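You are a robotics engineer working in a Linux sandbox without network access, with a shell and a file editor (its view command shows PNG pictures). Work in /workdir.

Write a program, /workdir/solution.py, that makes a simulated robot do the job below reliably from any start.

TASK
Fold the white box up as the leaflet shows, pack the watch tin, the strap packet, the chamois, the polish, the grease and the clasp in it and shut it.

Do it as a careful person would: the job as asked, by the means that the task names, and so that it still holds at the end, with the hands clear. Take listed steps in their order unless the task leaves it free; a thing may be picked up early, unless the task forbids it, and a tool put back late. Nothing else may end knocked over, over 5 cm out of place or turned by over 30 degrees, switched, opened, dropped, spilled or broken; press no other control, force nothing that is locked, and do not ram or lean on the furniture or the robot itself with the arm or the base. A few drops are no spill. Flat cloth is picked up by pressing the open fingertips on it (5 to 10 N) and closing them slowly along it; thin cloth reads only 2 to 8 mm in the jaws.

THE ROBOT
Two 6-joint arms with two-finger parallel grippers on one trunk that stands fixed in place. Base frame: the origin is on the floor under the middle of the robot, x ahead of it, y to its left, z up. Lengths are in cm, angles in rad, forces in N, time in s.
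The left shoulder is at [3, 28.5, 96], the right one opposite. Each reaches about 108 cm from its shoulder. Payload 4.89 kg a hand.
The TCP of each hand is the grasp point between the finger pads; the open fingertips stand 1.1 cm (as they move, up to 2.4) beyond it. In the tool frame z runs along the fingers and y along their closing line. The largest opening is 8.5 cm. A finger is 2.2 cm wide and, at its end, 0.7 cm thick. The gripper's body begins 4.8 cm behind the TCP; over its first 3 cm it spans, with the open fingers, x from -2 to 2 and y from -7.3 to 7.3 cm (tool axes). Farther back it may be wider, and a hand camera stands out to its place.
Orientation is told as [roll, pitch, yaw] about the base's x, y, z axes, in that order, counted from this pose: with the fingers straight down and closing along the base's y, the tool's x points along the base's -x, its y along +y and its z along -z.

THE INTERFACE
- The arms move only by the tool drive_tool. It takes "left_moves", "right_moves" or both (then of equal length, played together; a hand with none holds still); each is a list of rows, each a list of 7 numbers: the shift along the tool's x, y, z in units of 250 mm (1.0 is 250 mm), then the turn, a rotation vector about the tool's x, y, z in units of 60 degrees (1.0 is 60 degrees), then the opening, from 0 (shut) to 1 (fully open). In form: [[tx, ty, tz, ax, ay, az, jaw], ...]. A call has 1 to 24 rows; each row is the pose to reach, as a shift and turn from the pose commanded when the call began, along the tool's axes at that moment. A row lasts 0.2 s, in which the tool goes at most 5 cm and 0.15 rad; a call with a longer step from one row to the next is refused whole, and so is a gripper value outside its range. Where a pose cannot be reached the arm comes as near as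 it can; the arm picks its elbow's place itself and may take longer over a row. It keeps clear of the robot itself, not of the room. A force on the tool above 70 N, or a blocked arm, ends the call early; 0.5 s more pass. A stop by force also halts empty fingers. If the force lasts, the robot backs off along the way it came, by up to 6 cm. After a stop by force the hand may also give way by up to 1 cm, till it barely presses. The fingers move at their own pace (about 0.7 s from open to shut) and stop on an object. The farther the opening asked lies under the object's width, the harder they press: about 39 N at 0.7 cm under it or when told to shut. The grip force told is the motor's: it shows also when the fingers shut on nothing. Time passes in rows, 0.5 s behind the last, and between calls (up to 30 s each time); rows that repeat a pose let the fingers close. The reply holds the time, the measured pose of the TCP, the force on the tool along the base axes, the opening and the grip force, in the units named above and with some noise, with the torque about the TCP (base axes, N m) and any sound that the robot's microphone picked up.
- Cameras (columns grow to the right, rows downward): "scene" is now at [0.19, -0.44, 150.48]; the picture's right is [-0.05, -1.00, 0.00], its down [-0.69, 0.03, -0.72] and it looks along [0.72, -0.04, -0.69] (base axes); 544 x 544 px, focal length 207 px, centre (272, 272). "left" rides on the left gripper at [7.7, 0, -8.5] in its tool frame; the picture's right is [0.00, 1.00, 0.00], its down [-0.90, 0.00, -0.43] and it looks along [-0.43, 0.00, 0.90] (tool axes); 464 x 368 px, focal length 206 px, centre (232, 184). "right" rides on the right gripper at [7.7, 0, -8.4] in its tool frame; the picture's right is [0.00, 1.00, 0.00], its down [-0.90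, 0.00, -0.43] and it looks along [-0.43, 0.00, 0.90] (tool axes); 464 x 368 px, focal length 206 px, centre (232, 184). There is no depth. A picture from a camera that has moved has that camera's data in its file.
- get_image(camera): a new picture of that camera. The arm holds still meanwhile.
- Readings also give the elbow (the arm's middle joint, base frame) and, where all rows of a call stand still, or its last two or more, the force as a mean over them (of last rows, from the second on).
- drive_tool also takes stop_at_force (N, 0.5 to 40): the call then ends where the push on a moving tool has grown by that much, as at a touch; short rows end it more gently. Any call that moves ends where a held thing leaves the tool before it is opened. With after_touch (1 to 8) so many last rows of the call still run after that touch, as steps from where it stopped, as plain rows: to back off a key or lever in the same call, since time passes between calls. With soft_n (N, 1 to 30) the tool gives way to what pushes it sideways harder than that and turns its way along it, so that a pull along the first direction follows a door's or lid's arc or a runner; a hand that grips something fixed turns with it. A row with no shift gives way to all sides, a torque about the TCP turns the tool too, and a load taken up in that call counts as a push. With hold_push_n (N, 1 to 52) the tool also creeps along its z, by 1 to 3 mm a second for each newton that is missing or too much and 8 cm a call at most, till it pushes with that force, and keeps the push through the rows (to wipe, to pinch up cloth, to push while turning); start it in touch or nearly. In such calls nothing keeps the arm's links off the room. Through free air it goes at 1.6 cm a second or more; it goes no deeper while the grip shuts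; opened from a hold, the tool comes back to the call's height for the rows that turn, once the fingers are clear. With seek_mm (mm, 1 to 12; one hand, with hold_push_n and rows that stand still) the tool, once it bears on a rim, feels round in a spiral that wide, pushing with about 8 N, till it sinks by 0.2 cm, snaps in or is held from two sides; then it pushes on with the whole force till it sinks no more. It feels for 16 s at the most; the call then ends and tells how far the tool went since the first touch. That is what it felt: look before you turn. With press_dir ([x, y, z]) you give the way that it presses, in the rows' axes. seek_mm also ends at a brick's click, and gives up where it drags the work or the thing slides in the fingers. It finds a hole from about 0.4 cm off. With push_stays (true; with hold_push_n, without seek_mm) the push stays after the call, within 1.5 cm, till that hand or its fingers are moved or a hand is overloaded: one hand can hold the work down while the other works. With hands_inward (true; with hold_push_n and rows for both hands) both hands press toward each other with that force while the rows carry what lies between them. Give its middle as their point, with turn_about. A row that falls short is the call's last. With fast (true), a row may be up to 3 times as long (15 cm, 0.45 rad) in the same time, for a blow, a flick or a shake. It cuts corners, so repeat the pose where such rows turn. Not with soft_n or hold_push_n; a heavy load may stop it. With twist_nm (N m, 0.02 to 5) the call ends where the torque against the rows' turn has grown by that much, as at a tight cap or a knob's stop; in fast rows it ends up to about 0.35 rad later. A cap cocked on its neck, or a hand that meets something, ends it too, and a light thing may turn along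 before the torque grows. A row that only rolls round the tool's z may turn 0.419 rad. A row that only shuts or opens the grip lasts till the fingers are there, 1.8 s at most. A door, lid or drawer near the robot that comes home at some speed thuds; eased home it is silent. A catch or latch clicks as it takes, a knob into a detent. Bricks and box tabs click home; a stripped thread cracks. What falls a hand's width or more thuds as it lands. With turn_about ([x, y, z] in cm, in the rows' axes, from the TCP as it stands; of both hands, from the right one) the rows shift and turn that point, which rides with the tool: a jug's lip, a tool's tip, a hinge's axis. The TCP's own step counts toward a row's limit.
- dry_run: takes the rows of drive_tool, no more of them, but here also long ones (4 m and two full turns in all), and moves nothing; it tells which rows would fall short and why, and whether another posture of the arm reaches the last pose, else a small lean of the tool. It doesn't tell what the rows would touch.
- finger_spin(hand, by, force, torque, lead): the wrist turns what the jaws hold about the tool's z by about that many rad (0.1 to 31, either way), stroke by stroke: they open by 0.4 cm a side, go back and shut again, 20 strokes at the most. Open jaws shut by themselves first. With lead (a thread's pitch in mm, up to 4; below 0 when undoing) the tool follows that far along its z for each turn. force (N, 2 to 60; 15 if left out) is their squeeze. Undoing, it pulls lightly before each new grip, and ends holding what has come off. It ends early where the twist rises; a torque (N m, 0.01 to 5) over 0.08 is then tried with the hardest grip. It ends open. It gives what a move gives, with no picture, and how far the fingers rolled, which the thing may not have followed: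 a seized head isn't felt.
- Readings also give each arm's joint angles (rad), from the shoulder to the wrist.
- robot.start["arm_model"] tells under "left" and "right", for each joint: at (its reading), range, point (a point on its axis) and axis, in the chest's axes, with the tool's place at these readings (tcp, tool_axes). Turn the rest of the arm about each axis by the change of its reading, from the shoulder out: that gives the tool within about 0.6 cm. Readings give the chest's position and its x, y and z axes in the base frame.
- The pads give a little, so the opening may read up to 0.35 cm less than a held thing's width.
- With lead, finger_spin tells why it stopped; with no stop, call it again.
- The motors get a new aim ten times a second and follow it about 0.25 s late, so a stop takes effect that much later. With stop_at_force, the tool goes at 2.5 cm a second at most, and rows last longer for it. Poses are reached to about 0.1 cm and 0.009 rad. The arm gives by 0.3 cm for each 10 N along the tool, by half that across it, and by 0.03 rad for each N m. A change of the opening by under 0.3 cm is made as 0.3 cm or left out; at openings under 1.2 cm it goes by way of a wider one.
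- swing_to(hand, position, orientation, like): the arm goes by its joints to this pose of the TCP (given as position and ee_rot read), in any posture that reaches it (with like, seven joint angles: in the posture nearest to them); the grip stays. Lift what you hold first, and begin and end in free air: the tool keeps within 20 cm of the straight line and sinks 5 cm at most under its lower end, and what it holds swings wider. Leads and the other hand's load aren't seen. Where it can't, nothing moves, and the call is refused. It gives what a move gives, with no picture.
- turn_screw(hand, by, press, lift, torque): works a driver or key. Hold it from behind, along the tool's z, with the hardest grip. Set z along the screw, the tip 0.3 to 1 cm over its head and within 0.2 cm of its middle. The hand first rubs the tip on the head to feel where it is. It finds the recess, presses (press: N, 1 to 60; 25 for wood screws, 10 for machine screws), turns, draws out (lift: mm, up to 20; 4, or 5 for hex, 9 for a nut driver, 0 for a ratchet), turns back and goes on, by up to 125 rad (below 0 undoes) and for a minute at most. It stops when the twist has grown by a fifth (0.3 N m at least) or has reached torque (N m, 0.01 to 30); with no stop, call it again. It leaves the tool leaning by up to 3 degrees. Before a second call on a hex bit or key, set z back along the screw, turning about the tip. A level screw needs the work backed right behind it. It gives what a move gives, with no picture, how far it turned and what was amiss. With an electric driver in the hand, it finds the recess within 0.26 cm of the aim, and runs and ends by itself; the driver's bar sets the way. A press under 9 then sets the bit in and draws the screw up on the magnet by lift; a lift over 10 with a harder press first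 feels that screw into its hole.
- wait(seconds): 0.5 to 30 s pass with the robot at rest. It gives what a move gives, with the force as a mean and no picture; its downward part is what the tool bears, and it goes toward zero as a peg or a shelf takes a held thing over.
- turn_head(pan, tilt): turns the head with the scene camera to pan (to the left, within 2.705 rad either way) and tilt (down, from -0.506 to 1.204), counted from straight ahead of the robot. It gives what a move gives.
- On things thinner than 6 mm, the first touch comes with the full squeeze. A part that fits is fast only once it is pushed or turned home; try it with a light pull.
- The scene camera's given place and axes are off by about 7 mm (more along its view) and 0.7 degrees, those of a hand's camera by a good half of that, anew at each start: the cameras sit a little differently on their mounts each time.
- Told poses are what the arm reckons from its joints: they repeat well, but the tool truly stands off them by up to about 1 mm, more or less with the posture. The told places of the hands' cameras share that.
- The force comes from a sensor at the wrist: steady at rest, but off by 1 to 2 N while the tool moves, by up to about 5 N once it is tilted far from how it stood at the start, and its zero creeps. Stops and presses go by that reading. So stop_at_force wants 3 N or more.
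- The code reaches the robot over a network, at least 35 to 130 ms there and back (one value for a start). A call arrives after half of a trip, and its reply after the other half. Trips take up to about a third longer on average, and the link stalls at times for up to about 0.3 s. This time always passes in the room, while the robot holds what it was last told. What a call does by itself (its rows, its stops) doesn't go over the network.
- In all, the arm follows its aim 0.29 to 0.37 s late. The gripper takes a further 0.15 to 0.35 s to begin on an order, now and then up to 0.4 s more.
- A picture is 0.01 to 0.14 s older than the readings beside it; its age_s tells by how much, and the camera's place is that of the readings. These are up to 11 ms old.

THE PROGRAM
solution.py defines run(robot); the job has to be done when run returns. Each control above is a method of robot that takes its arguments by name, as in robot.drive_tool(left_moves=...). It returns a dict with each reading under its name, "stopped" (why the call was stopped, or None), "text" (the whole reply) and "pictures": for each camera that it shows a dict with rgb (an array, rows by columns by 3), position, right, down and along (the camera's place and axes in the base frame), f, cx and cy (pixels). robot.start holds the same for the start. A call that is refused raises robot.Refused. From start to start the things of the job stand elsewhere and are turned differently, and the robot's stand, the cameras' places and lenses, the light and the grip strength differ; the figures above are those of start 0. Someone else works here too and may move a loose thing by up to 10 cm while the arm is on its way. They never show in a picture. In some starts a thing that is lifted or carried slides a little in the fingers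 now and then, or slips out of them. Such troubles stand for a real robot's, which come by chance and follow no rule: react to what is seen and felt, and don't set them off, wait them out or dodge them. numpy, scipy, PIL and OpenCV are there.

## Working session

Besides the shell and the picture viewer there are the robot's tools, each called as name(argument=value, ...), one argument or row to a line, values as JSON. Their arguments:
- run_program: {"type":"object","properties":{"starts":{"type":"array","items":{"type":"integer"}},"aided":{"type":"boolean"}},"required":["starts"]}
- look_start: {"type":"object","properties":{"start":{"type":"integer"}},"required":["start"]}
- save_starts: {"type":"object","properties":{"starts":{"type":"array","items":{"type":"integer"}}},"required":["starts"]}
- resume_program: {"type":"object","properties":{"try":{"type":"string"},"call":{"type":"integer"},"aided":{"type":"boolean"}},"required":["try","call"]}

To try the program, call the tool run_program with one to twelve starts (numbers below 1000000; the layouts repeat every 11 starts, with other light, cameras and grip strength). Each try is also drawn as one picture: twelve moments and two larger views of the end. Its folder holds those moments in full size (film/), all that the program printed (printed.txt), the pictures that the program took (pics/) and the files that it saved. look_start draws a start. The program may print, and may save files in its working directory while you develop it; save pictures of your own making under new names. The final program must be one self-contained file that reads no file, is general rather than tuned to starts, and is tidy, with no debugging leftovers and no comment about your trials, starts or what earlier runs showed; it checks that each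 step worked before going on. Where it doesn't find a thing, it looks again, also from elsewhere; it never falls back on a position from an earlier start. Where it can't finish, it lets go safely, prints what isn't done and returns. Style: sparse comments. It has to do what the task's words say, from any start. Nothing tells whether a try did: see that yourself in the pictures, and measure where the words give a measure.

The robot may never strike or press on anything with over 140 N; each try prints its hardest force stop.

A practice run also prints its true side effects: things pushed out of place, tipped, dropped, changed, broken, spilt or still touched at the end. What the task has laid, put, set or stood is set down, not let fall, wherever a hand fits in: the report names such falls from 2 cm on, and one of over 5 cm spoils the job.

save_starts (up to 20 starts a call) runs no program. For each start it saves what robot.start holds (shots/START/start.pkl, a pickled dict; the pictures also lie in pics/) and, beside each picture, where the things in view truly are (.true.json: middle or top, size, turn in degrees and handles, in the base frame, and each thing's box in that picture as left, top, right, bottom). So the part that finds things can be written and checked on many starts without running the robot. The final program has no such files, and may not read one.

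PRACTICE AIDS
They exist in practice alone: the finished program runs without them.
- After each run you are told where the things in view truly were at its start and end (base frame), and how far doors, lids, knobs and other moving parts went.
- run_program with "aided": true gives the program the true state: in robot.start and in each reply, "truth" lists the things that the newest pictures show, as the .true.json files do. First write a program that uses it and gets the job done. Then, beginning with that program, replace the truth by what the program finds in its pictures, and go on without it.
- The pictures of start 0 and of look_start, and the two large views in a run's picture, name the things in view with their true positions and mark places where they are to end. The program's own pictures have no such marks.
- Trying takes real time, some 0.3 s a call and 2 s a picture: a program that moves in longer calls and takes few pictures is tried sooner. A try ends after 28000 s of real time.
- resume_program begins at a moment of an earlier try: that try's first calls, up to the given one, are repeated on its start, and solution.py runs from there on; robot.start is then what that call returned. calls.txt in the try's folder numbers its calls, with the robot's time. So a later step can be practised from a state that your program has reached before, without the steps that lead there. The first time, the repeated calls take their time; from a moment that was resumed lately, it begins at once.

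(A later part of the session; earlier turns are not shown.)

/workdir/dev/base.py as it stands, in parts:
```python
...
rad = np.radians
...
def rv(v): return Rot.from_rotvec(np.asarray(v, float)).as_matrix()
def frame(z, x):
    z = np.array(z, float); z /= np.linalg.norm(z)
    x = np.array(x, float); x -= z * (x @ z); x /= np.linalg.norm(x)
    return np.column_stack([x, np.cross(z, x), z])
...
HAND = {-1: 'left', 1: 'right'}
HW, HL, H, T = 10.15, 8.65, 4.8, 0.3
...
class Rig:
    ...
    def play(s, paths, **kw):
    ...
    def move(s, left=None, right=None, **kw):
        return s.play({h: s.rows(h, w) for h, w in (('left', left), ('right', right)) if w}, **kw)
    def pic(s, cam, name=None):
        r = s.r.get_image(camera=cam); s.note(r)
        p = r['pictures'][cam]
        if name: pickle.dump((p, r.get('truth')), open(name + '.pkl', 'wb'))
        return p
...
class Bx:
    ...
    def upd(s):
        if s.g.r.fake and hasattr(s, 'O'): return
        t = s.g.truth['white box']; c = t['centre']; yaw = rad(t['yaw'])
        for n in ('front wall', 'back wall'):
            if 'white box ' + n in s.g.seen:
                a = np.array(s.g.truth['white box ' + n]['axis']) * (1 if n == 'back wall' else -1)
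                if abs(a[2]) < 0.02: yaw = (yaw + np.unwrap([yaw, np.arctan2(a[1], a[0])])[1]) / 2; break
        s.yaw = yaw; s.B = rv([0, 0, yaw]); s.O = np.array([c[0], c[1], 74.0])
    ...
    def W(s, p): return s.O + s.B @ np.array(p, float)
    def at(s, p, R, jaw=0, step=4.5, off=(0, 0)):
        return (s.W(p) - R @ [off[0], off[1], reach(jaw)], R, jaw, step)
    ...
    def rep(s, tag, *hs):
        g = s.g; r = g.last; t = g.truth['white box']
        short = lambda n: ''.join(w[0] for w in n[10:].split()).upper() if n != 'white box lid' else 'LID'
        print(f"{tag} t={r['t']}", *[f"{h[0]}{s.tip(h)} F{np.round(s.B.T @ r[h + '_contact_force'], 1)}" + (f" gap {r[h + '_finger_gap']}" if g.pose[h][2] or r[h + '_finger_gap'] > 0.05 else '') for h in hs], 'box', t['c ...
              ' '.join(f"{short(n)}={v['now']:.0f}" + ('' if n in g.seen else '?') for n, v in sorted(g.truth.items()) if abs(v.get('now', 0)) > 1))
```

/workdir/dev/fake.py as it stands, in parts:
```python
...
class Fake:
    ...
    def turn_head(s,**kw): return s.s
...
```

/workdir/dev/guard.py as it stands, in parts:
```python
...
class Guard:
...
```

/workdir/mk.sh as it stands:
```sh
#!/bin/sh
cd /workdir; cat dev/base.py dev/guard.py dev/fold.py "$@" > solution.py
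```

run_program(
  starts=[6,8],
  aided=true,
)

```text
start 6: the program ran to its end; ended at 43 s after 17 calls; force stops 1, the hardest at 82 N; side effects: post box is still touched; picture: runs/013_start6/film.png
truly, at the start (base frame, cm): white box middle [79.2, -5.7, 74.1], turned -6.0 degrees; watch tin middle [74.2, -40.2, 75.1], turned -82.0 degrees; white box inside top [79.2, -5.5, 74.3], turned -6.0 degrees; strap packet middle [96.9, -36.1, 74.9], turned -95.0 degrees; chamois middle [81.0, 47.2, 74.8], turned 127.0 degrees; polish middle [73.4, -31.4, 74.9], turned 178.0 degrees; grease middle [87.7, 30.2, 74.9], turned 180.0 degrees; clasp middle [69.9, 29.9, 74.8], turned -81.0 degrees; white box left front ear middle [65.5, -15.5, 74.1], turned to -0.0 degrees (shut 90.0, open 0.0); white box inner wall middle [77.4, -22.1, 74.1], turned to -0.0 degrees (shut 90.0, open 0.0); white box wall top middle [77.7, -19.4, 74.1], turned to -0.0 degrees (shut 90.0, open 0.0); white box front wall middle [78.0, -16.7, 74.1], turned to -0.0 degrees (shut 90.0, open 0.0); white box left side middle [66.7, -4.3, 74.1], turned to 0.0 degrees (shut 90.0, open 0.0); white box left lid wing middle [70.0, 17.4, 74.1], turned to 0.0 degrees (shut 90.0, open 0.0); white box left back ear middle [67.9, 6.7, 74.1], turned to 0.0 degrees (shut 90.0, open 0.0); white box lid middle [81.5, 15.8, 74.1], turned to 0.0 degrees (shut 90.0, open 0.0)
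truly, at the end (base frame, cm): white box middle [61.7, -10.9, 74.1], turned -49.0 degrees; watch tin middle [74.2, -40.2, 75.1], turned -82.0 degrees; white box inside top [61.8, -10.8, 74.3], turned -49.0 degrees; strap packet middle [96.9, -36.1, 74.9], turned -95.0 degrees; chamois middle [81.0, 47.2, 74.8], turned 127.0 degrees; polish middle [73.4, -31.4, 74.9], turned 178.0 degrees; grease middle [87.7, 30.2, 74.9], turned 180.0 degrees; clasp middle [69.9, 29.9, 74.8], turned -81.0 degrees; white box right front ear middle [61.4, -27.7, 74.2], turned to 0.0 degrees (shut 90.0, open 0.0); white box left side middle [54.3, -2.4, 76.3], turned to 62.9 degrees (shut 90.0, open 0.0); white box right side middle [69.9, -20.4, 74.2], turned to 0.0 degrees (shut 90.0, open 0.0); white box back wall middle [70.0, -3.6, 74.2], turned to -0.0 degrees (shut 90.0, open 0.0); white box left back ear middle [62.6, 4.8, 76.3], turned to 0.0 degrees (shut 90.0, open 0.0); white box front wall middle [53.3, -18.1, 74.2], turned to 0.0 degrees (shut 90.0, open 0.0); white box left front ear middle [45.8, -9.8, 76.3], turned to 0.0 degrees (shut 90.0, open 0.0); white box wall top middle [51.2, -19.9, 74.2], turned to -0.0 degrees (shut 90.0, open 0.0)
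truly, parts that move: white box left front ear turns from 90 (shut) to 0 (open) degrees: -0 at the start, -0 to -0 on the way, 0 at the end; white box inner wall turns from 90 (shut) to 0 (open) degrees: -0 at the start, -0 to -0 on the way, -0 at the end; white box wall top turns from 90 (shut) to 0 (open) degrees: -0 at the start, -0 to -0 on the way, -0 at the end; white box front wall turns from 90 (shut) to 0 (open) degrees: -0 at the start, -0 to -0 on the way, 0 at the end; white box left side turns from 90 (shut) to 0 (open) degrees: 0 at the start, 0 to 126.5 on the way, 62.9 at the end; white box left lid wing turns from 90 (shut) to 0 (open) degrees: 0 at the start, 0 to 0.1 on the way, 0.1 at the end; white box left back ear turns from 90 (shut) to 0 (open) degrees: 0 at the start, 0 to 0.1 on the way, 0 at the end; white box lid turns from 90 (shut) to 0 (open) degrees: 0 at the start, 0 to 0 on the way, -0 at the end
dragged t=10.1 l[ 5.41 19.53  0.31] F[-2.6  1.4  4. ] r[-2.03 -0.96  0.34] F[ 2.6  5.5 10.7] box [67.2, -8.1, 74.1] -34.0  
dragged t=19.1 l[ 6.5  22.31  0.31] F[-3.2  0.4  4.7] r[4.57 0.11 0.32] F[1.6 4.  8.8] box [61.5, -10.8, 74.1] -49.0  
held t=25.6 r[2.38 1.27 0.45] F[-3.7 -5.7 28.4] box [61.5, -10.8, 74.1] -49.0  
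side top t=33.5 l[-8.92 -7.04  2.59] F[-4.9  2.5  1.2] box [61.6, -10.9, 74.1] -49.0  LS=126
side free t=36.3 box [61.6, -10.9, 74.1] -49.0  LS=63
ABORT stopped in row 11 (right hand): the force on the tool passed its limit at 82 N (the readings are from after the stop); the commanded pose is now the measured one

start 8: the program ran to its end; ended at 44 s after 17 calls; force stops 1, the hardest at 81 N; side effects: post box is still touched; picture: runs/013_start8/film.png
truly, at the start (base frame, cm): white box middle [82.5, 1.3, 74.1], turned -4.0 degrees; watch tin middle [97.3, -32.3, 75.1], turned -63.0 degrees; white box inside top [82.5, 1.4, 74.3], turned -4.0 degrees; strap packet middle [72.4, -22.6, 74.9], turned 122.0 degrees; chamois middle [91.1, 51.3, 74.8], turned 62.0 degrees; polish middle [66.3, -37.6, 74.9], turned 45.0 degrees; grease middle [82.1, 40.0, 74.9], turned -2.0 degrees; clasp middle [72.7, 37.4, 74.8], turned -96.0 degrees; white box left front ear middle [69.1, -9.0, 74.1], turned to -0.0 degrees (shut 90.0, open 0.0); white box inner wall middle [81.3, -15.2, 74.1], turned to -0.0 degrees (shut 90.0, open 0.0); white box wall top middle [81.5, -12.5, 74.1], turned to -0.0 degrees (shut 90.0, open 0.0); white box left lid wing middle [72.6, 24.0, 74.1], turned to 0.0 degrees (shut 90.0, open 0.0); white box lid flap middle [84.9, 32.9, 74.1], turned to 0.0 degrees (shut 90.0, open 0.0); white box front wall middle [81.7, -9.8, 74.1], turned to -0.0 degrees (shut 90.0, open 0.0); white box left side middle [70.0, 2.2, 74.1], turned to 0.0 degrees (shut 90.0, open 0.0); white box lid middle [84.1, 22.8, 74.1], turned to 0.0 degrees (shut 90.0, open 0.0)
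truly, at the end (base frame, cm): white box middle [61.8, -10.6, 74.1], turned -48.0 degrees; watch tin middle [97.3, -32.3, 75.1], turned -63.0 degrees; strap packet middle [66.0, -32.0, 74.9], turned 176.0 degrees; chamois middle [91.1, 51.3, 74.8], turned 62.0 degrees; polish middle [66.3, -37.6, 74.9], turned 45.0 degrees; grease middle [82.1, 40.0, 74.9], turned -2.0 degrees; clasp middle [72.7, 37.4, 74.8], turned -96.0 degrees; white box right front ear middle [61.8, -27.5, 74.2], turned to 0.0 degrees (shut 90.0, open 0.0); white box left side middle [54.3, -2.2, 76.3], turned to 63.3 degrees (shut 90.0, open 0.0); white box right side middle [70.2, -20.0, 74.2], turned to 0.0 degrees (shut 90.0, open 0.0); white box back wall middle [70.1, -3.2, 74.2], turned to 0.0 degrees (shut 90.0, open 0.0); white box left back ear middle [62.5, 5.1, 76.3], turned to 0.1 degrees (shut 90.0, open 0.0); white box front wall middle [53.6, -18.0, 74.2], turned to 0.0 degrees (shut 90.0, open 0.0); white box wall top middle [51.5, -19.8, 74.2], turned to 0.0 degrees (shut 90.0, open 0.0); white box inner wall middle [49.5, -21.6, 74.2], turned to 0.0 degrees (shut 90.0, open 0.0); white box right back ear middle [78.4, -12.6, 74.2], turned to 0.0 degrees (shut 90.0, open 0.0)
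truly, parts that move: white box left front ear turns from 90 (shut) to 0 (open) degrees: -0 at the start, -0 to 0.1 on the way, 0.1 at the end; white box inner wall turns from 90 (shut) to 0 (open) degrees: -0 at the start, -0 to -0 on the way, 0 at the end; white box wall top turns from 90 (shut) to 0 (open) degrees: -0 at the start, -0 to -0 on the way, 0 at the end; white box left lid wing turns from 90 (shut) to 0 (open) degrees: 0 at the start, 0 to 0.1 on the way, 0.1 at the end; white box lid flap turns from 90 (shut) to 0 (open) degrees: 0 at the start, 0 to 0 on the way, 0 at the end; white box front wall turns from 90 (shut) to 0 (open) degrees: -0 at the start, -0 to -0 on the way, 0 at the end; white box left side turns from 90 (shut) to 0 (open) degrees: 0 at the start, 0 to 126.9 on the way, 63.3 at the end; white box lid turns from 90 (shut) to 0 (open) degrees: 0 at the start, 0 to 0 on the way, -0 at the end
dragged t=10.3 l[ 7.41 17.49  0.35] F[-1.7  2.   4.6] r[-0.89 -2.86  0.38] F[2.6 3.3 8.6] box [67.1, -7.9, 74.1] -32.0  
dragged t=19.6 l[ 6.87 22.02  0.33] F[-2.5  0.2  4. ] r[ 4.5  -0.07  0.38] F[2.8 4.3 9.1] box [61.7, -10.5, 74.1] -48.0  
held t=26.3 r[2.4  1.23 0.5 ] F[-5.2 -7.8 32.8] box [61.6, -10.6, 74.1] -48.0  
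side top t=34.1 l[-8.91 -7.13  2.55] F[-4.9  0.7  1.7] box [61.7, -10.6, 74.1] -48.0  LS=127
side free t=36.9 box [61.7, -10.6, 74.1] -48.0  LS=63
ABORT stopped in row 11 (right hand): the force on the tool passed its limit at 81 N (the readings are from after the stop); the commanded pose is now the measured one
```

```bash
cd /workdir; cat > dev/fold.py <<'E'

sin = lambda a: np.sin(rad(a))
cos = lambda a: np.cos(rad(a))
U, V, Z = np.eye(3)
def lift(g, h, dz=8, jaw=None):
    p, R, j = g.pose[h]
    return (p + [0, 0, dz], R, j if jaw is None else jaw, 4.5)
def setbox(g, b, O, yaw):
    if g.r.fake: b.O, b.B, b.yaw = np.array(O, float), rv([0, 0, yaw]), yaw

def hold_R(b, s, tilt=15): return b.R([-s * sin(tilt), 0, -cos(tilt)], [s, 0, 0])
def holder(b, s, u=2.5, v=1.5, dz=0.55):
    R = hold_R(b, s); z = T + 0.2
    return [b.at([s * u, v, 9], R), b.at([s * u, v, z + 0.6], R, step=3), b.at([s * u, v, z - dz], R, step=0.5)]

def pull_to_edge(g, b, s, edge, vf, y):
    h = HAND[-s]; R = frame([0, -0.2 * s * -1, -1], [-1, 0, 0])
    R = frame([0.1, -0.2 * s, -1], [-1, 0, 0])
    c = [0, 3, 0.5]
    g.move(**{h: [b.at(np.add(c, [0, 0, 9]), R), b.at(np.add(c, [0, 0, 1]), R), b.at(c, R, step=0.4)]})
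    for k in range(3):
        d = np.array([edge - 3.6 - b.W([s * 15.05, vf, 0])[0], 0, 0])
        if abs(d[0]) < 0.7: break
        p = g.pose[h][0]
        g.move(**{h: [(p, R, 0, 1)] * 3 + [(p + d * 1.08, R, 0, 0.8)]}, hold_push_n=8)
        setbox(g, b, b.O + d, b.yaw); g.pic('scene'); b.upd(); b.rep('pulled', h)
    g.move(**{h: [lift(g, h, 1.5)]})

def side_pt(s, a, r, v): return [s * (HW + r * cos(a) + 0.15 * sin(a)), v, 0.15 + r * sin(a) - 0.15 * cos(a)]

def fold_side(g, b, s, v, tops):
    h = HAND[s]; off = (-1.1, 0)
    def RR(a): t = np.clip((170 - a) * 0.6, 0, 30); return b.R([-s * sin(t), 0, -cos(t)], [s, 0, 0])
    R = RR(0)
    w = [b.at([s * 17, v, 9], R, off=off), b.at([s * 17, v, 1], R, off=off)]
    w += [b.at([s * 16.5, v, -1.5], R, off=off, step=1.5), b.at([s * 15.3, v, -2], R, off=off, step=1), b.at([s * 14.2, v, -1], R, off=off, step=1)]
    w += [b.at(side_pt(s, a, 3.7, v), RR(a), off=off, step=1) for a in np.arange(0, 131, 10)]
    g.move(**{h: w}); b.rep('side top', h)
    for a in tops:
        r = g.move(**{h: [b.at(side_pt(s, a, 3.7, v), RR(a), off=off, step=0.4)]}, stop_at_force=20); b.rep(f'side {a}', h)
        if r['stopped']: break
    g.move(**{h: [b.at(side_pt(s, a, 4.2, v), RR(a), off=off, step=2) for a in np.arange(130, 49, -20)] + [b.at([s * 16, v, 9], R)]})
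    g.pic('scene'); b.rep('side free')

def ang(g, name, default):
    return default if g.r.fake else g.truth['white box ' + name]['now']

def turn_blank(g, b, s, goal, a):
    h, o = HAND[s], HAND[-s]
    up = np.array([s * cos(a), 0, sin(a)]); R = b.R(-up, -V); root = np.array([s * HW, 2, 0.15])
    g.move(**{h: [b.at(root + up * 9, R, 0.4), b.at(root + up * 2.0, R, 0.4, step=2)]})
    p = b.at(root + up * 2.0, R, 0.4)[0]
    g.move(**{h: [(p, R, 0, 1)]}); b.rep('pinch', h)
    g.move(**{o: [lift(g, o, 10), (b.O + [-8, s * 28, 18], frame(-Z, -U), 0, 4.5)]})
    dy = (-np.pi / 2 - b.yaw + np.pi) % (2 * np.pi) - np.pi
    rows = []; n = 20; rel = b.B.T @ (p - b.O)
    for k in range(n + 2):
        f = np.clip(k / n, 0, 1); Q = rv([0, 0, dy * f]); O = b.O + (np.r_[goal, 74.0] - b.O) * min(1, f * 1.5)
        rows.append((O + Q @ b.B @ rel + Z * (0.25 if k <= n else 0), Q @ R, 0))
    g.play({h: rows}); setbox(g, b, O, -np.pi / 2)
    p, R, _ = g.pose[h]
    g.move(**{h: [(p, R, 0.3, 1)]})
    g.move(**{h: [(p - R[:, 2] * 7, R, 0.3, 3)]})
    g.pic('scene'); b.upd(); b.rep('turned')

def fold_ear(g, b, s, e, top, side):
    h = HAND[s]
    up = np.array([s * cos(side), 0, sin(side)]); out = np.array([s * sin(side), 0, -cos(side)]); al = np.array([0, e, 0])
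    R = b.R(-up, out)
    root = np.array([s * HW, e * 8.2, 0.15]) + up * 2.3
    def pt(a, r=3.6, gap=0):
        d = al * cos(a) - out * sin(a); n = out * cos(a) + al * sin(a)
        return root + d * r + n * (0.15 + gap) + out * 1.1 * np.clip(3 * cos(a), -1, 1) + al * 0.75 * np.clip(3 * sin(a), -1, 1)
    w = [b.at(pt(0, gap=2) + up * 6, R), b.at(pt(0, gap=2), R), b.at(pt(0, gap=0.5), R, step=2)] + [b.at(pt(a), R, step=1.5) for a in np.linspace(15, top, 12)]
    g.move(**{h: w}); b.rep('ear top', h)
    g.move(**{h: [b.at(pt(160, gap=0.5), R, step=2), b.at(pt(160, gap=0.5) + up * 6, R, step=2)]})
    g.pic('scene'); b.rep('ear free')

LAY = {(76, -7): (59, -4), (79, -3): (59, -4), (82, -6): (63, 0), (79, -10): (59, 0), (81, -9): (59, -8), (78, 0): (63, 0), (79, -6): (59, -2), (80, -16): (59, -15), (82, 1): (59, 2), (79, -12): (63, -8), (75, -19): (59, -15)}
def layout(b):
    k = min(LAY, key=lambda k: np.hypot(*(b.O[:2] - k)))
    return list(LAY).index(k), *LAY[k]
def run(robot):
    try: job(Rig(Guard(robot)))
    except Abort as e: print('ABORT', e)
E
cat > dev/t1.py <<'E'

def job(g):
    b = Bx(g); k, edge, y = layout(b)
    g.r.turn_head(pan=0, tilt=0.9)
    s = -1 if np.cos(b.yaw) > 0 else 1; h, o = HAND[s], HAND[-s]
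    vf = 5.0 if b.B[0, 1] < 0 else -5.0
    g.move(**{h: [(np.array([edge - 3, b.O[1] - s * 30, 95]), frame(-Z, -U), 0, 4.5)]})
    pull_to_edge(g, b, s, edge, vf, y)
    g.move(**{o: holder(b, -s)[1:]}); b.rep('held', o)
    fold_side(g, b, s, vf, (145, 160, 175) if k == 6 else (145,))
    turn_blank(g, b, s, [edge + 3.6, y], ang(g, h + ' side', 70))
    g.move(**{h: holder(b, s)}); b.rep('held', h)
    fold_side(g, b, -s, -7, (145, 160, 175) if k == 6 else (145,))
    a = ang(g, o + ' side', 70)
    fold_ear(g, b, -s, -1, 165, a)
    fold_ear(g, b, -s, 1, 190, a)
    g.pic('left', 'b'); g.pic('right', 'c')
E
./mk.sh dev/t1.py; python3 dev/fake.py 6 8 2 9 2>&1 | cut -c1-200 | grep -v "^side\|^ear"
```

```text
== start 6
pulled t=8.1 r[-0.66  2.93  0.5 ] F[0. 0. 0.] box [79.2, -5.7, 74.1] -6.0  
held t=15.4 r[ 2.5   1.5  -0.05] F[0. 0. 0.] box [79.2, -5.7, 74.1] -6.0  
guard: clearance 0.6 row 2 [ 59.82  -9.53 101.92   4.2 ] [ 68.78  -8.78 102.66   4.2 ]
guard: clearance -2.2 row 2 [ 62.82  -9.84 101.26   4.2 ] [ 68.78  -8.78 102.66   4.2 ]
pinch t=34.2 l[-10.8    2.     1.95] F[0. 0. 0.] box [79.2, -5.7, 74.1] -6.0  
turned t=47.9 box [79.2, -5.7, 74.1] -6.0  
held t=52.2 l[-2.5   1.5  -0.05] F[0. 0. 0.] box [79.2, -5.7, 74.1] -6.0  
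t 79.4 calls 30
== start 8
pulled t=9.5 r[-0.94  2.93  0.5 ] F[0. 0. 0.] box [82.5, 1.3, 74.1] -4.0  
held t=16.8 r[ 2.5   1.5  -0.05] F[0. 0. 0.] box [82.5, 1.3, 74.1] -4.0  
pinch t=32.8 l[-10.8    2.     1.95] F[0. 0. 0.] box [82.5, 1.3, 74.1] -4.0  
turned t=46.5 box [82.5, 1.3, 74.1] -4.0  
held t=50.8 l[-2.5   1.5  -0.05] F[0. 0. 0.] box [82.5, 1.3, 74.1] -4.0  
t 75.2 calls 26
== start 2
pulled t=9.9 r[-0.52  3.31  0.5 ] F[0. 0. 0.] box [82.4, -6.3, 74.1] 31.0  
held t=15.9 r[ 2.5   1.5  -0.05] F[0. 0. 0.] box [82.4, -6.3, 74.1] 31.0  
guard: clearance -2.2 row 8 [ 44.43 -18.76 107.67   4.  ] [ 39.07 -19.72 113.64   6.3 ]
guard: clearance -1.2 row 7 [ 46.1  -17.75 108.22   4.  ] [ 39.07 -19.72 113.64   6.3 ]
guard: clearance -1.7 row 8 [ 52.46 -17.42 109.58   4.  ] [ 55.35 -23.39 109.36   4.3 ]
guard: clearance 0.5 row 0 [ 56.03 -15.27 103.31   4.  ] [ 59.76 -21.8  107.93   4.3 ]
pinch t=32.1 l[-10.8    2.     1.95] F[0. 0. 0.] box [82.4, -6.3, 74.1] 31.0  
guard: clearance 1.3 row 15 [ 57.93 -14.12  97.22   4.  ] [ 64.87 -17.89  99.62   3.  ]
turned t=44.5 box [82.4, -6.3, 74.1] 31.0  
held t=48.8 l[-2.5   1.5  -0.05] F[0. 0. 0.] box [82.4, -6.3, 74.1] 31.0  
t 73.2 calls 24
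== start 9
pulled t=8.3 l[0.31 3.11 0.5 ] F[0. 0. 0.] box [79.4, -11.5, 74.1] 161.0  
ABORT guard: left row 13 unreachable 2.7 q=[0.55 1.58 0.03 1.28 1.66 2.42]
t 9.2 calls 4
```

```bash
cd /workdir; python3 - <<'E'
s=open('dev/fold.py').read()
a=s.index('def hold_R'); b=s.index('def side_pt')
s=s[:a]+'''def hold_R(h, tilt=15):
    k = 1 if h == 'left' else -1
    return frame([0, -k * sin(tilt), -cos(tilt)], [0, k, 0])
def holder(b, h, u, v, dz=0.5):
    R = hold_R(h); z = T + 0.2
    return [b.at([u, v, 9], R), b.at([u, v, z + 0.6], R, step=3), b.at([u, v, z - dz], R, step=0.5)]

def pull_to_edge(g, b, s, edge, vf):
    h = HAND[-s]; R = hold_R(h)
    c = [0, 1, 0.5]
    g.move(**{h: [b.at(np.add(c, [0, 0, 9]), R), b.at(np.add(c, [0, 0, 1]), R), b.at(c, R, step=0.4)]})
    for k in range(3):
        d = np.array([edge - 3.6 - b.W([s * 15.05, vf, 0])[0], 0, 0])
        if abs(d[0]) < 0.7: break
        p = g.pose[h][0]
        g.move(**{h: [(p, R, 0, 1)] * 3 + [(p + d * 1.08, R, 0, 0.8)]}, hold_push_n=8)
        setbox(g, b, b.O + d, b.yaw); g.pic('scene'); b.upd(); b.rep('pulled', h)
    g.move(**{h: [lift(g, h, 1.5)]})

'''+s[b:]
s=s.replace("root = np.array([s * HW, 2, 0.15])","root = np.array([s * HW, 4, 0.15])")
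open('dev/fold.py','w').write(s)
s=open('dev/t1.py').read()
s=s.replace("vf = 5.0 if b.B[0, 1] < 0 else -5.0","vf = 5.5").replace("edge, vf, y)","edge, vf)").replace("holder(b, -s)[1:]","holder(b, o, -s * 1, -4)[1:]").replace("holder(b, s)","holder(b, h, s * 2.5, 1.5)")
open('dev/t1.py','w').write(s)
E
./mk.sh dev/t1.py; python3 dev/fake.py 0 1 2 3 4 5 6 7 8 9 10 2>&1 | cut -c1-200 | grep  "^==\|guard\|ABORT\|Error"
```

```text
== start 0
== start 1
== start 2
guard: clearance -1.0 row 11 [ 62.09 -18.46  94.2    3.  ] [ 65.74 -18.21  99.16   4.2 ]
== start 3
== start 4
== start 5
== start 6
== start 7
guard: clearance 0.2 row 11 [ 56.3  -25.95  94.2    3.  ] [ 61.23 -27.14  99.63   4.2 ]
== start 8
== start 9
== start 10
```

```bash
cd /workdir; sed -i 's/(b.O + \[-8, s \* 28, 18\], frame(-Z, -U), 0, 4.5)/(b.O + [-3, s * 30, 14], None, 0, 4.5)/' dev/fold.py; ./mk.sh dev/t1.py; python3 dev/fake.py 2 7 2>&1 | cut -c1-200 | grep  "^==\|guard\|ABORT\|Error"
```

```text
== start 2
guard: clearance -1.0 row 11 [ 62.09 -18.46  94.2    3.  ] [ 65.74 -18.21  99.16   4.2 ]
== start 7
guard: clearance 0.2 row 11 [ 56.3  -25.95  94.2    3.  ] [ 61.23 -27.14  99.63   4.2 ]
```

run_program(
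  starts=[6,1],
  aided=true,
)

```text
start 6: the program ran to its end; ended at 77 s after 39 calls; force stops 0; side effects: post box is still touched; picture: runs/014_start6/film.png
truly, at the start (base frame, cm): white box middle [79.2, -5.7, 74.1], turned -6.0 degrees; watch tin middle [74.2, -40.2, 75.1], turned -82.0 degrees; white box inside top [79.2, -5.5, 74.3], turned -6.0 degrees; strap packet middle [96.9, -36.1, 74.9], turned -95.0 degrees; chamois middle [81.0, 47.2, 74.8], turned 127.0 degrees; polish middle [73.4, -31.4, 74.9], turned 178.0 degrees; grease middle [87.7, 30.2, 74.9], turned 180.0 degrees; clasp middle [69.9, 29.9, 74.8], turned -81.0 degrees; white box left front ear middle [65.5, -15.5, 74.1], turned to -0.0 degrees (shut 90.0, open 0.0); white box inner wall middle [77.4, -22.1, 74.1], turned to -0.0 degrees (shut 90.0, open 0.0); white box wall top middle [77.7, -19.4, 74.1], turned to -0.0 degrees (shut 90.0, open 0.0); white box front wall middle [78.0, -16.7, 74.1], turned to -0.0 degrees (shut 90.0, open 0.0); white box left side middle [66.7, -4.3, 74.1], turned to 0.0 degrees (shut 90.0, open 0.0); white box left lid wing middle [70.0, 17.4, 74.1], turned to 0.0 degrees (shut 90.0, open 0.0); white box left back ear middle [67.9, 6.7, 74.1], turned to 0.0 degrees (shut 90.0, open 0.0); white box lid middle [81.5, 15.8, 74.1], turned to 0.0 degrees (shut 90.0, open 0.0)
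truly, at the end (base frame, cm): white box middle [62.3, -1.7, 74.1], turned -95.0 degrees; watch tin middle [74.2, -40.2, 75.1], turned -82.0 degrees; white box inside top [62.5, -1.7, 74.3], turned -95.0 degrees; strap packet middle [96.9, -36.1, 74.9], turned -95.0 degrees; polish middle [73.4, -31.4, 74.9], turned 178.0 degrees; clasp middle [68.1, 31.0, 74.8], turned -111.0 degrees; white box right back ear middle [69.9, -11.0, 77.4], turned to 89.3 degrees (shut 90.0, open 0.0); white box left side middle [63.2, 8.8, 76.5], turned to 81.9 degrees (shut 90.0, open 0.0); white box back wall middle [73.4, -2.6, 74.2], turned to 0.1 degrees (shut 90.0, open 0.0); white box right side middle [61.4, -12.8, 76.4], turned to 66.5 degrees (shut 90.0, open 0.0); white box left back ear middle [73.9, 9.2, 76.3], turned to -31.2 degrees (shut 90.0, open 0.0); white box front wall middle [51.3, -0.8, 74.1], turned to -0.8 degrees (shut 90.0, open 0.0); white box right front ear middle [53.0, -9.4, 77.5], turned to 84.3 degrees (shut 90.0, open 0.0); white box left front ear middle [52.6, 11.2, 76.3], turned to -32.4 degrees (shut 90.0, open 0.0); white box wall top middle [48.6, -0.5, 74.1], turned to -0.0 degrees (shut 90.0, open 0.0); white box inner wall middle [45.9, -0.3, 74.0], turned to -0.0 degrees (shut 90.0, open 0.0)
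truly, parts that move: white box left front ear turns from 90 (shut) to 0 (open) degrees: -0 at the start, -54.8 to -0 on the way, -32.4 at the end; white box inner wall turns from 90 (shut) to 0 (open) degrees: -0 at the start, -0 to -0 on the way, -0 at the end; white box wall top turns from 90 (shut) to 0 (open) degrees: -0 at the start, -0 to -0 on the way, -0 at the end; white box front wall turns from 90 (shut) to 0 (open) degrees: -0 at the start, -0.8 to 0.3 on the way, -0.8 at the end; white box left side turns from 90 (shut) to 0 (open) degrees: 0 at the start, 0 to 155 on the way, 81.9 at the end; white box left lid wing turns from 90 (shut) to 0 (open) degrees: 0 at the start, 0 to 0 on the way, 0 at the end; white box left back ear turns from 90 (shut) to 0 (open) degrees: 0 at the start, -54.8 to 0 on the way, -31.2 at the end; white box lid turns from 90 (shut) to 0 (open) degrees: 0 at the start, 0 to 0 on the way, 0 at the end
pulled t=11.2 r[-2.09  0.52  0.51] F[4.6 1.2 9.8] box [71.3, -5.5, 74.1] -11.0  
pulled t=13.2 r[-2.61  0.32  0.51] F[3.4 0.3 7.6] box [69.4, -5.5, 74.1] -13.0  
held t=15.9 r[ 0.8  -3.96  0.48] F[-6.2  0.4 19.9] box [69.4, -5.6, 74.1] -13.0  
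side top t=23.1 l[-8.97  5.51  2.74] F[-4.3  1.9  1.4] box [69.6, -5.6, 74.1] -13.0  LS=123
side 145 t=24.4 l[-8.44  5.5   2.31] F[-5.8  2.   3.8] box [69.6, -5.6, 74.1] -13.0  LBE=-3 LFE=-3 LS=136
side 160 t=25.7 l[-8.03  5.5   2.09] F[-10.    0.3  13.4] box [69.7, -5.6, 74.1] -14.0  LBE=-20 LFE=-20 LS=144
side 175 t=27.1 l[-7.67  5.49  1.66] F[-8.4  1.2 20.1] box [69.7, -5.7, 74.1] -14.0  LBE=-55 LFE=-55 LS=155
side free t=30.4 box [69.7, -5.7, 74.1] -14.0  LBE=-32 LFE=-32 LS=82
pinch t=36.0 l[-10.25   3.94   2.09] F[ 5.  -1.5  0.9] gap 0.32 box [69.6, -5.6, 74.1] -13.0  LBE=-31 LFE=-32? LS=81
turned t=46.2 box [62.8, -2.1, 74.2] -90.0  LBE=-31 LFE=-32 LS=82
held t=50.6 l[-2.51  1.61  0.47] F[-1.3 -2.6 11.6] box [62.8, -2.1, 74.1] -90.0  LBE=-31 LFE=-32 LS=82
side top t=57.7 r[ 8.97 -7.18  2.41] F[ 3.1  1.  -0.3] box [62.9, -2.0, 74.1] -90.0  LBE=-31 LFE=-32? LS=82 RS=129
side 145 t=59.0 r[ 8.52 -7.17  2.11] F[ 7.9 -0.8  6.5] box [62.9, -2.0, 74.1] -90.0  LBE=-31 LFE=-32? LS=82 RFE=-9 RS=140
side 160 t=60.3 r[ 8.14 -7.17  1.85] F[14.1 -3.9 16.8] box [62.9, -1.9, 74.2] -90.0  LBE=-31 LFE=-32? LS=82 RFE=-29 RS=148
side 175 t=61.6 r[ 7.8  -7.21  1.18] F[12.3 -6.2 22.1] box [62.9, -1.9, 74.3] -90.0 2 BW=-2 LBE=-31 LFE=-32? LS=82 RFE=-70 RS=160
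side free t=64.1 box [62.9, -1.9, 74.1] -90.0  LBE=-31 LFE=-32 LS=82 RFE=-33 RS=84
ear top t=68.9 r[ 8.16 -5.57  2.26] F[-1.2 -0.1 -0.3] box [62.9, -1.9, 74.1] -90.0  LBE=-31 LFE=-32? LS=82 RFE=166 RS=81
ear free t=70.4 box [62.9, -1.9, 74.1] -90.0  LBE=-31 LFE=-32 LS=82 RFE=85 RS=81
ear top t=75.4 r[9.64 4.04 2.15] F[-2.6  1.5  0.4] box [62.3, -1.7, 74.1] -95.0  LBE=-31 LFE=-32 LS=82 RBE=172 RFE=84 RS=55
ear free t=77.2 box [62.3, -1.7, 74.1] -95.0  LBE=-31 LFE=-32 LS=82 RBE=90 RFE=84 RS=66

start 1: the program ran to its end; ended at 72 s after 35 calls; force stops 0; side effects: post box is still touched; picture: runs/014_start1/film.png
truly, at the start (base frame, cm): white box middle [79.3, -3.1, 74.1], turned -17.0 degrees; watch tin middle [102.9, -35.8, 75.1], turned 122.0 degrees; white box inside top [79.4, -2.9, 74.3], turned -17.0 degrees; strap packet middle [63.5, -35.0, 74.9], turned -87.0 degrees; chamois middle [91.0, 44.4, 74.8], turned -1.0 degrees; polish middle [84.2, -29.7, 74.9], turned -79.0 degrees; grease middle [97.3, 32.4, 74.9], turned -74.0 degrees; clasp middle [81.0, 41.1, 74.8], turned 172.0 degrees; white box left lid wing middle [74.6, 21.2, 74.1], turned to 0.0 degrees (shut 90.0, open 0.0); white box left front ear middle [64.1, -10.2, 74.1], turned to -0.0 degrees (shut 90.0, open 0.0); white box inner wall middle [74.5, -18.9, 74.1], turned to -0.0 degrees (shut 90.0, open 0.0); white box left back ear middle [70.5, 11.1, 74.1], turned to 0.0 degrees (shut 90.0, open 0.0); white box wall top middle [75.3, -16.3, 74.1], turned to -0.0 degrees (shut 90.0, open 0.0); white box front wall middle [76.1, -13.7, 74.1], turned to -0.0 degrees (shut 90.0, open 0.0); white box lid middle [85.6, 17.6, 74.1], turned to 0.0 degrees (shut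 90.0, open 0.0); white box lid flap middle [88.5, 27.3, 74.1], turned to 0.0 degrees (shut 90.0, open 0.0)
truly, at the end (base frame, cm): white box middle [63.0, -3.9, 74.1], turned -92.0 degrees; watch tin middle [102.9, -35.8, 75.1], turned 122.0 degrees; white box inside top [63.2, -3.9, 74.3], turned -92.0 degrees; strap packet middle [63.5, -35.0, 74.9], turned -87.0 degrees; polish middle [84.2, -29.7, 74.9], turned -79.0 degrees; white box right back ear middle [71.1, -13.4, 77.7], turned to 89.7 degrees (shut 90.0, open 0.0); white box left side middle [63.3, 7.2, 76.4], turned to 68.9 degrees (shut 90.0, open 0.0); white box back wall middle [74.1, -4.2, 74.1], turned to 0.0 degrees (shut 90.0, open 0.0); white box right side middle [62.7, -15.4, 76.1], turned to 55.3 degrees (shut 90.0, open 0.0); white box left back ear middle [74.4, 6.9, 76.4], turned to -1.3 degrees (shut 90.0, open 0.0); white box front wall middle [52.0, -3.6, 74.1], turned to -0.0 degrees (shut 90.0, open 0.0); white box left front ear middle [52.1, 7.5, 76.4], turned to -1.3 degrees (shut 90.0, open 0.0); white box wall top middle [49.2, -3.5, 74.1], turned to -0.0 degrees (shut 90.0, open 0.0); white box right front ear middle [54.1, -12.7, 77.8], turned to 83.8 degrees (shut 90.0, open 0.0); white box inner wall middle [46.5, -3.4, 74.1], turned to -0.0 degrees (shut 90.0, open 0.0); white box right lid wing middle [84.6, -16.0, 74.2], turned to 0.2 degrees (shut 90.0, open 0.0)
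truly, parts that move: white box left lid wing turns from 90 (shut) to 0 (open) degrees: 0 at the start, 0 to 0 on the way, 0 at the end; white box left front ear turns from 90 (shut) to 0 (open) degrees: -0 at the start, -1.7 to -0 on the way, -1.3 at the end; white box inner wall turns from 90 (shut) to 0 (open) degrees: -0 at the start, -0 to -0 on the way, -0 at the end; white box left back ear turns from 90 (shut) to 0 (open) degrees: 0 at the start, -1.6 to 0 on the way, -1.3 at the end; white box wall top turns from 90 (shut) to 0 (open) degrees: -0 at the start, -0 to -0 on the way, -0 at the end; white box front wall turns from 90 (shut) to 0 (open) degrees: -0 at the start, -0 to -0 on the way, -0 at the end; white box lid turns from 90 (shut) to 0 (open) degrees: 0 at the start, 0 to 0 on the way, 0 at the end; white box lid flap turns from 90 (shut) to 0 (open) degrees: 0 at the start, 0 to 0 on the way, 0 at the end
pulled t=11.6 r[-2.17 -0.01  0.5 ] F[3.1 1.8 8. ] box [69.9, -2.9, 74.1] -22.0  
pulled t=13.8 r[-2.66 -0.28  0.52] F[2.5 0.1 7.9] box [67.6, -2.9, 74.2] -23.0  
held t=16.5 r[ 0.69 -3.96  0.5 ] F[-6.  -2.3 19.5] box [67.5, -2.9, 74.1] -23.0  
side top t=23.6 l[-8.99  5.53  2.7 ] F[-2.7  0.6  3.3] box [67.9, -2.9, 74.1] -25.0  LS=122
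side 145 t=24.9 l[-8.42  5.53  2.3 ] F[-4.3 -0.2  5.1] box [67.9, -2.9, 74.1] -25.0  LBE=-2 LFE=-2 LS=135
side free t=27.2 box [67.9, -2.9, 74.1] -25.0  LBE=-1 LFE=-1 LS=69
pinch t=32.7 l[-10.66   3.95   2.08] F[ 6.1 -0.3  1.6] gap 0.32 box [67.8, -2.9, 74.1] -24.0  LBE=-1 LFE=-1 LS=68
turned t=43.8 box [63.0, -4.0, 74.1] -90.0  LBE=-1 LFE=-1 LS=69
held t=48.2 l[-2.52  1.54  0.52] F[-0.7 -2.8 10.5] box [63.0, -4.0, 74.1] -90.0  LBE=-1 LFE=-1 LS=69
side top t=54.9 r[ 8.83 -7.21  2.42] F[ 4.7 -0.1  0.7] box [63.0, -3.8, 74.1] -91.0  LBE=-1 LFE=-1? LS=69 RS=127
side 145 t=56.2 r[ 8.32 -7.19  2.1 ] F[ 9.1 -1.8  7. ] box [63.1, -3.7, 74.1] -91.0  LBE=-1 LFE=-1? LS=69 RFE=-8 RS=139
side free t=58.5 box [63.1, -3.8, 74.1] -91.0  LBE=-1 LFE=-1 LS=69 RS=71
ear top t=62.9 r[ 8.62 -5.6   2.67] F[-1.5 -0.6  0.7] box [63.1, -3.8, 74.1] -91.0  LBE=-1 LFE=-1 LS=69 RFE=164 RS=65
ear free t=64.4 box [63.1, -3.8, 74.1] -91.0  LBE=-1 LFE=-1 LS=69 RFE=84 RS=62
ear top t=69.4 r[10.05  4.03  2.16] F[-3.6  2.1  1.9] box [63.0, -3.9, 74.1] -92.0  LBE=-1 LFE=-1 LS=69 RBE=172 RFE=84 RS=39
ear free t=71.3 box [63.0, -3.9, 74.1] -92.0  LBE=-1 LFE=-1 LS=69 RBE=90 RFE=84? RS=55
```

```bash
cd /workdir; python3 - <<'E'
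s=open('dev/fold.py').read()
a=s.index('def fold_ear'); b=s.index('LAY = ')
s=s[:a]+'''def hold(g, b, h, u, v, high=True):
    w = holder(b, h, u, v, -0.1)
    g.move(**{h: w if high else w[1:]})
    p, R, j = g.pose[h]
    g.move(**{h: [(p, R, 0, 1)] * 5}, hold_push_n=26, push_stays=True)
    b.rep('held', h)

def fold_ear(g, b, s, e, side):
    h = HAND[s]
    up = np.array([s * cos(side), 0, sin(side)]); out = np.array([s * sin(side), 0, -cos(side)]); al = np.array([0, e, 0])
    R = b.R(-up, -V)
    root = np.array([s * HW, e * 8.2, 0.15]) + up * 2.0
    def pt(a, r=3.6, gap=0):
        d = al * cos(a) - out * sin(a); n = out * cos(a) + al * sin(a)
        return root + d * r + n * (0.15 + gap) + out * (3.8 + 0.38 * np.clip(3 * cos(a), -1, 1)) + al * 1.1 * np.clip(3 * sin(a), -1, 1)
    j = 0.8
    w = [b.at(pt(0, gap=4) + up * 6, R, j), b.at(pt(0, gap=4), R, j), b.at(pt(0, gap=0.5), R, j, step=2)] + [b.at(pt(a), R, j, step=1.5) for a in np.arange(15, 141, 15)]
    c = root - al * 3.0 - out * 0.15
    w += [b.at(c, R, 0.6, step=1)]
    g.move(**{h: w}); b.rep('ear in', h)
    g.move(**{h: [b.at(c, R, 0.08, step=1)] * 6}); b.rep('ear top', h)
    g.move(**{h: [b.at(c, R, 0.3, step=1)] * 3 + [b.at(c + up * 7, R, 0.3, step=2)]})

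def dirv(a): return np.array([0, -cos(a), sin(a)])
FH = np.array([0, -HL, 0.15])
def wall_pt(al, be, r):
    return FH + 4.8 * dirv(al) + 0.72 * dirv(al + be / 2) + r * dirv(al + be) - 0.15 * dirv(al + be + 90)
def fork(b, s, near, far, u, step=1.0):
    y = far - near; gap = np.linalg.norm(y); y /= gap
    R = b.R([0, y[2], -y[1]], [s, 0, 0])
    return b.at((near + far) / 2 + U * u, R, min(1, gap / 8.5), step)
def span(tau, gap): return gap * np.array([0, cos(tau), sin(tau)])

def crease_top(g, b, s):
    h = HAND[s]; u = 1.5 * s
    def near(p, tau, gap, step=1.0): p = np.array(p, float); return fork(b, s, p, p + span(tau, gap), u, step)
    w = [near([0, -21.5, 9], 30, 2.6, 4.5), near([0, -21.5, -1], 45, 2.6, 3), near([0, -17.9, -1], 45, 2.6)]
    w += [near(wall_pt(a, 0, 3.4), min(45, 90 - a), 2.6, 1.6) for a in range(0, 91, 9)]
    w += [near(wall_pt(90, 0, 2.7), 0, 1.7)] * 3
    g.move(**{h: w}); b.rep('wall up', h)
    for bs in ((10, 20, 30, 40), (50, 60, 70), (80, 90, 100)):
        g.move(**{h: [near(wall_pt(90, be, max(2.7, 4.66 - 1.4 / sin(be))), 0, 1.7, 0.5) for be in bs]}); g.pic('scene'); b.rep(f'fork {be if 0 else bs[-1]}', h)
    g.pic(HAND[-s], 'forkA')
    w = [near(wall_pt(al, be, 3.2), 0, 1.7) for al, be in ((85, 85), (75, 72), (62, 60), (48, 48))]
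    g.move(**{h: w + [near([0, -14, 11], 0, 1.7)]}); g.pic('scene'); b.rep('fork free', h)

def roll_wall(g, b, s, flat):
    h = HAND[s]; u = 1.5 * s
    def outer(p, tau, gap, step=1.0): p = np.array(p, float) - span(tau, 0.75); return fork(b, s, p - span(tau, gap), p, u, step)
    if flat:
        w = [outer([0, -21.5, 9], 30, 7, 4.5), outer([0, -21.5, -1.6], 30, 7, 3), outer([0, -18, -1.4], 30, 7)]
        w += [outer(wall_pt(a, 0, 3.6), 30, 7, 1.6) for a in range(0, 91, 9)]
        w += [outer(wall_pt(90, be, 4.0), 30, 7, 0.6) for be in range(10, 61, 10)]
    else:
        w = [outer([0, -15, 12], 25, 7, 3), outer(wall_pt(35, 40, 3.6), 25, 7, 2)]
        w += [outer(wall_pt(al, be, 3.7), 25, 7, 0.8) for al, be in ((48, 48), (60, 52), (75, 58), (88, 65))]
    g.move(**{h: w}); g.pic('scene'); b.rep('roll 60', h)
    for bs in ((70, 80, 90), (100, 110, 120), (130, 140, 150), (160, 170)):
        w = []
        for be in bs:
            far = wall_pt(90, be, 3.3)
            nz = min(3.5, far[2] - max(0, 150 - be) * 0.02)
            w.append(fork(b, s, np.array([0, -8.9 - max(0, 90 - be) * 0.08, nz]), far, u, 0.3))
        g.move(**{h: w + w[-1:] * 2}); g.pic('scene'); b.rep(f'roll {be}', h)
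        if be in (90, 150): g.pic(HAND[-s], f'roll{be}')
    R = b.R(-Z, [s, 0, 0])
    g.move(**{h: [b.at([u, -8.29, 1.0], R, 0.16, 0.3)] * 3}); b.rep('pre', h)
    g.move(**{h: [(g.pose[h][0], R, 0.0, 0.3)] * 5}); b.rep('pinch', h)
    g.move(**{h: [(g.pose[h][0], R, 0.3, 0.3)] * 4 + [lift(g, h, 8, 0.3)]}); g.pic('scene'); b.rep('let go', h)
    g.pic(h, 'done1'); g.pic(HAND[-s], 'done2')

'''+s[b:]
s=s.replace("stop_at_force=20); b.rep(f'side {a}', h)\n        if r['stopped']: break",")").replace("side_pt(s, a, 3.7, v), RR(a), off=off, step=0.4)]}, )","side_pt(s, a, 3.7, v), RR(a), off=off, step=0.4)]})")
s=s.replace("g.move(**{h: w}); b.rep('side top', h)","g.move(**{h: w})")
open('dev/fold.py','w').write(s)
E
cat > dev/t1.py <<'E'

def tray(g, b, k, edge, y, top):
    g.r.turn_head(pan=0, tilt=0.9)
    s = -1 if np.cos(b.yaw) > 0 else 1; h, o = HAND[s], HAND[-s]
    vf = 5.5
    g.move(**{h: [(np.array([edge - 3, b.O[1] - s * 30, 95]), frame(-Z, -U), 0, 4.5)]})
    pull_to_edge(g, b, s, edge, vf)
    hold(g, b, o, -s * 1, -4, False)
    fold_side(g, b, s, vf, (top + 2,))
    turn_blank(g, b, s, [edge + 3.6, y], ang(g, h + ' side', 70))
    hold(g, b, h, s * 2.5, 1.5)
    fold_side(g, b, -s, -7, (top,))
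    for e in (-1, 1): fold_ear(g, b, -s, e, ang(g, o + ' side', 70))
    g.pic('scene'); b.upd()
    hold(g, b, o, -s * 3.5, 4)
    g.move(**{h: [lift(g, h, 9)]}); g.pic('scene'); b.upd()
    a = ang(g, h + ' side', 70)
    for e in (1, -1): fold_ear(g, b, s, e, a)
    g.pic('scene', 'ears'); b.upd(); b.rep('ears done')
    return s

def job(g):
    b = Bx(g); k, edge, y = layout(b)
    s = tray(g, b, k, edge, y, 145 if k == 6 else 155)
    if k == 6: crease_top(g, b, s)
    roll_wall(g, b, s, k != 6)
E
./mk.sh dev/t1.py; python3 dev/fake.py 1 6 9 2>&1 | cut -c1-200 | grep  "^==\|guard\|ABORT\|Error\|^t "
```

```text
== start 1
t 126.6 calls 48
== start 6
t 139.5 calls 53
== start 9
t 126.4 calls 48
```

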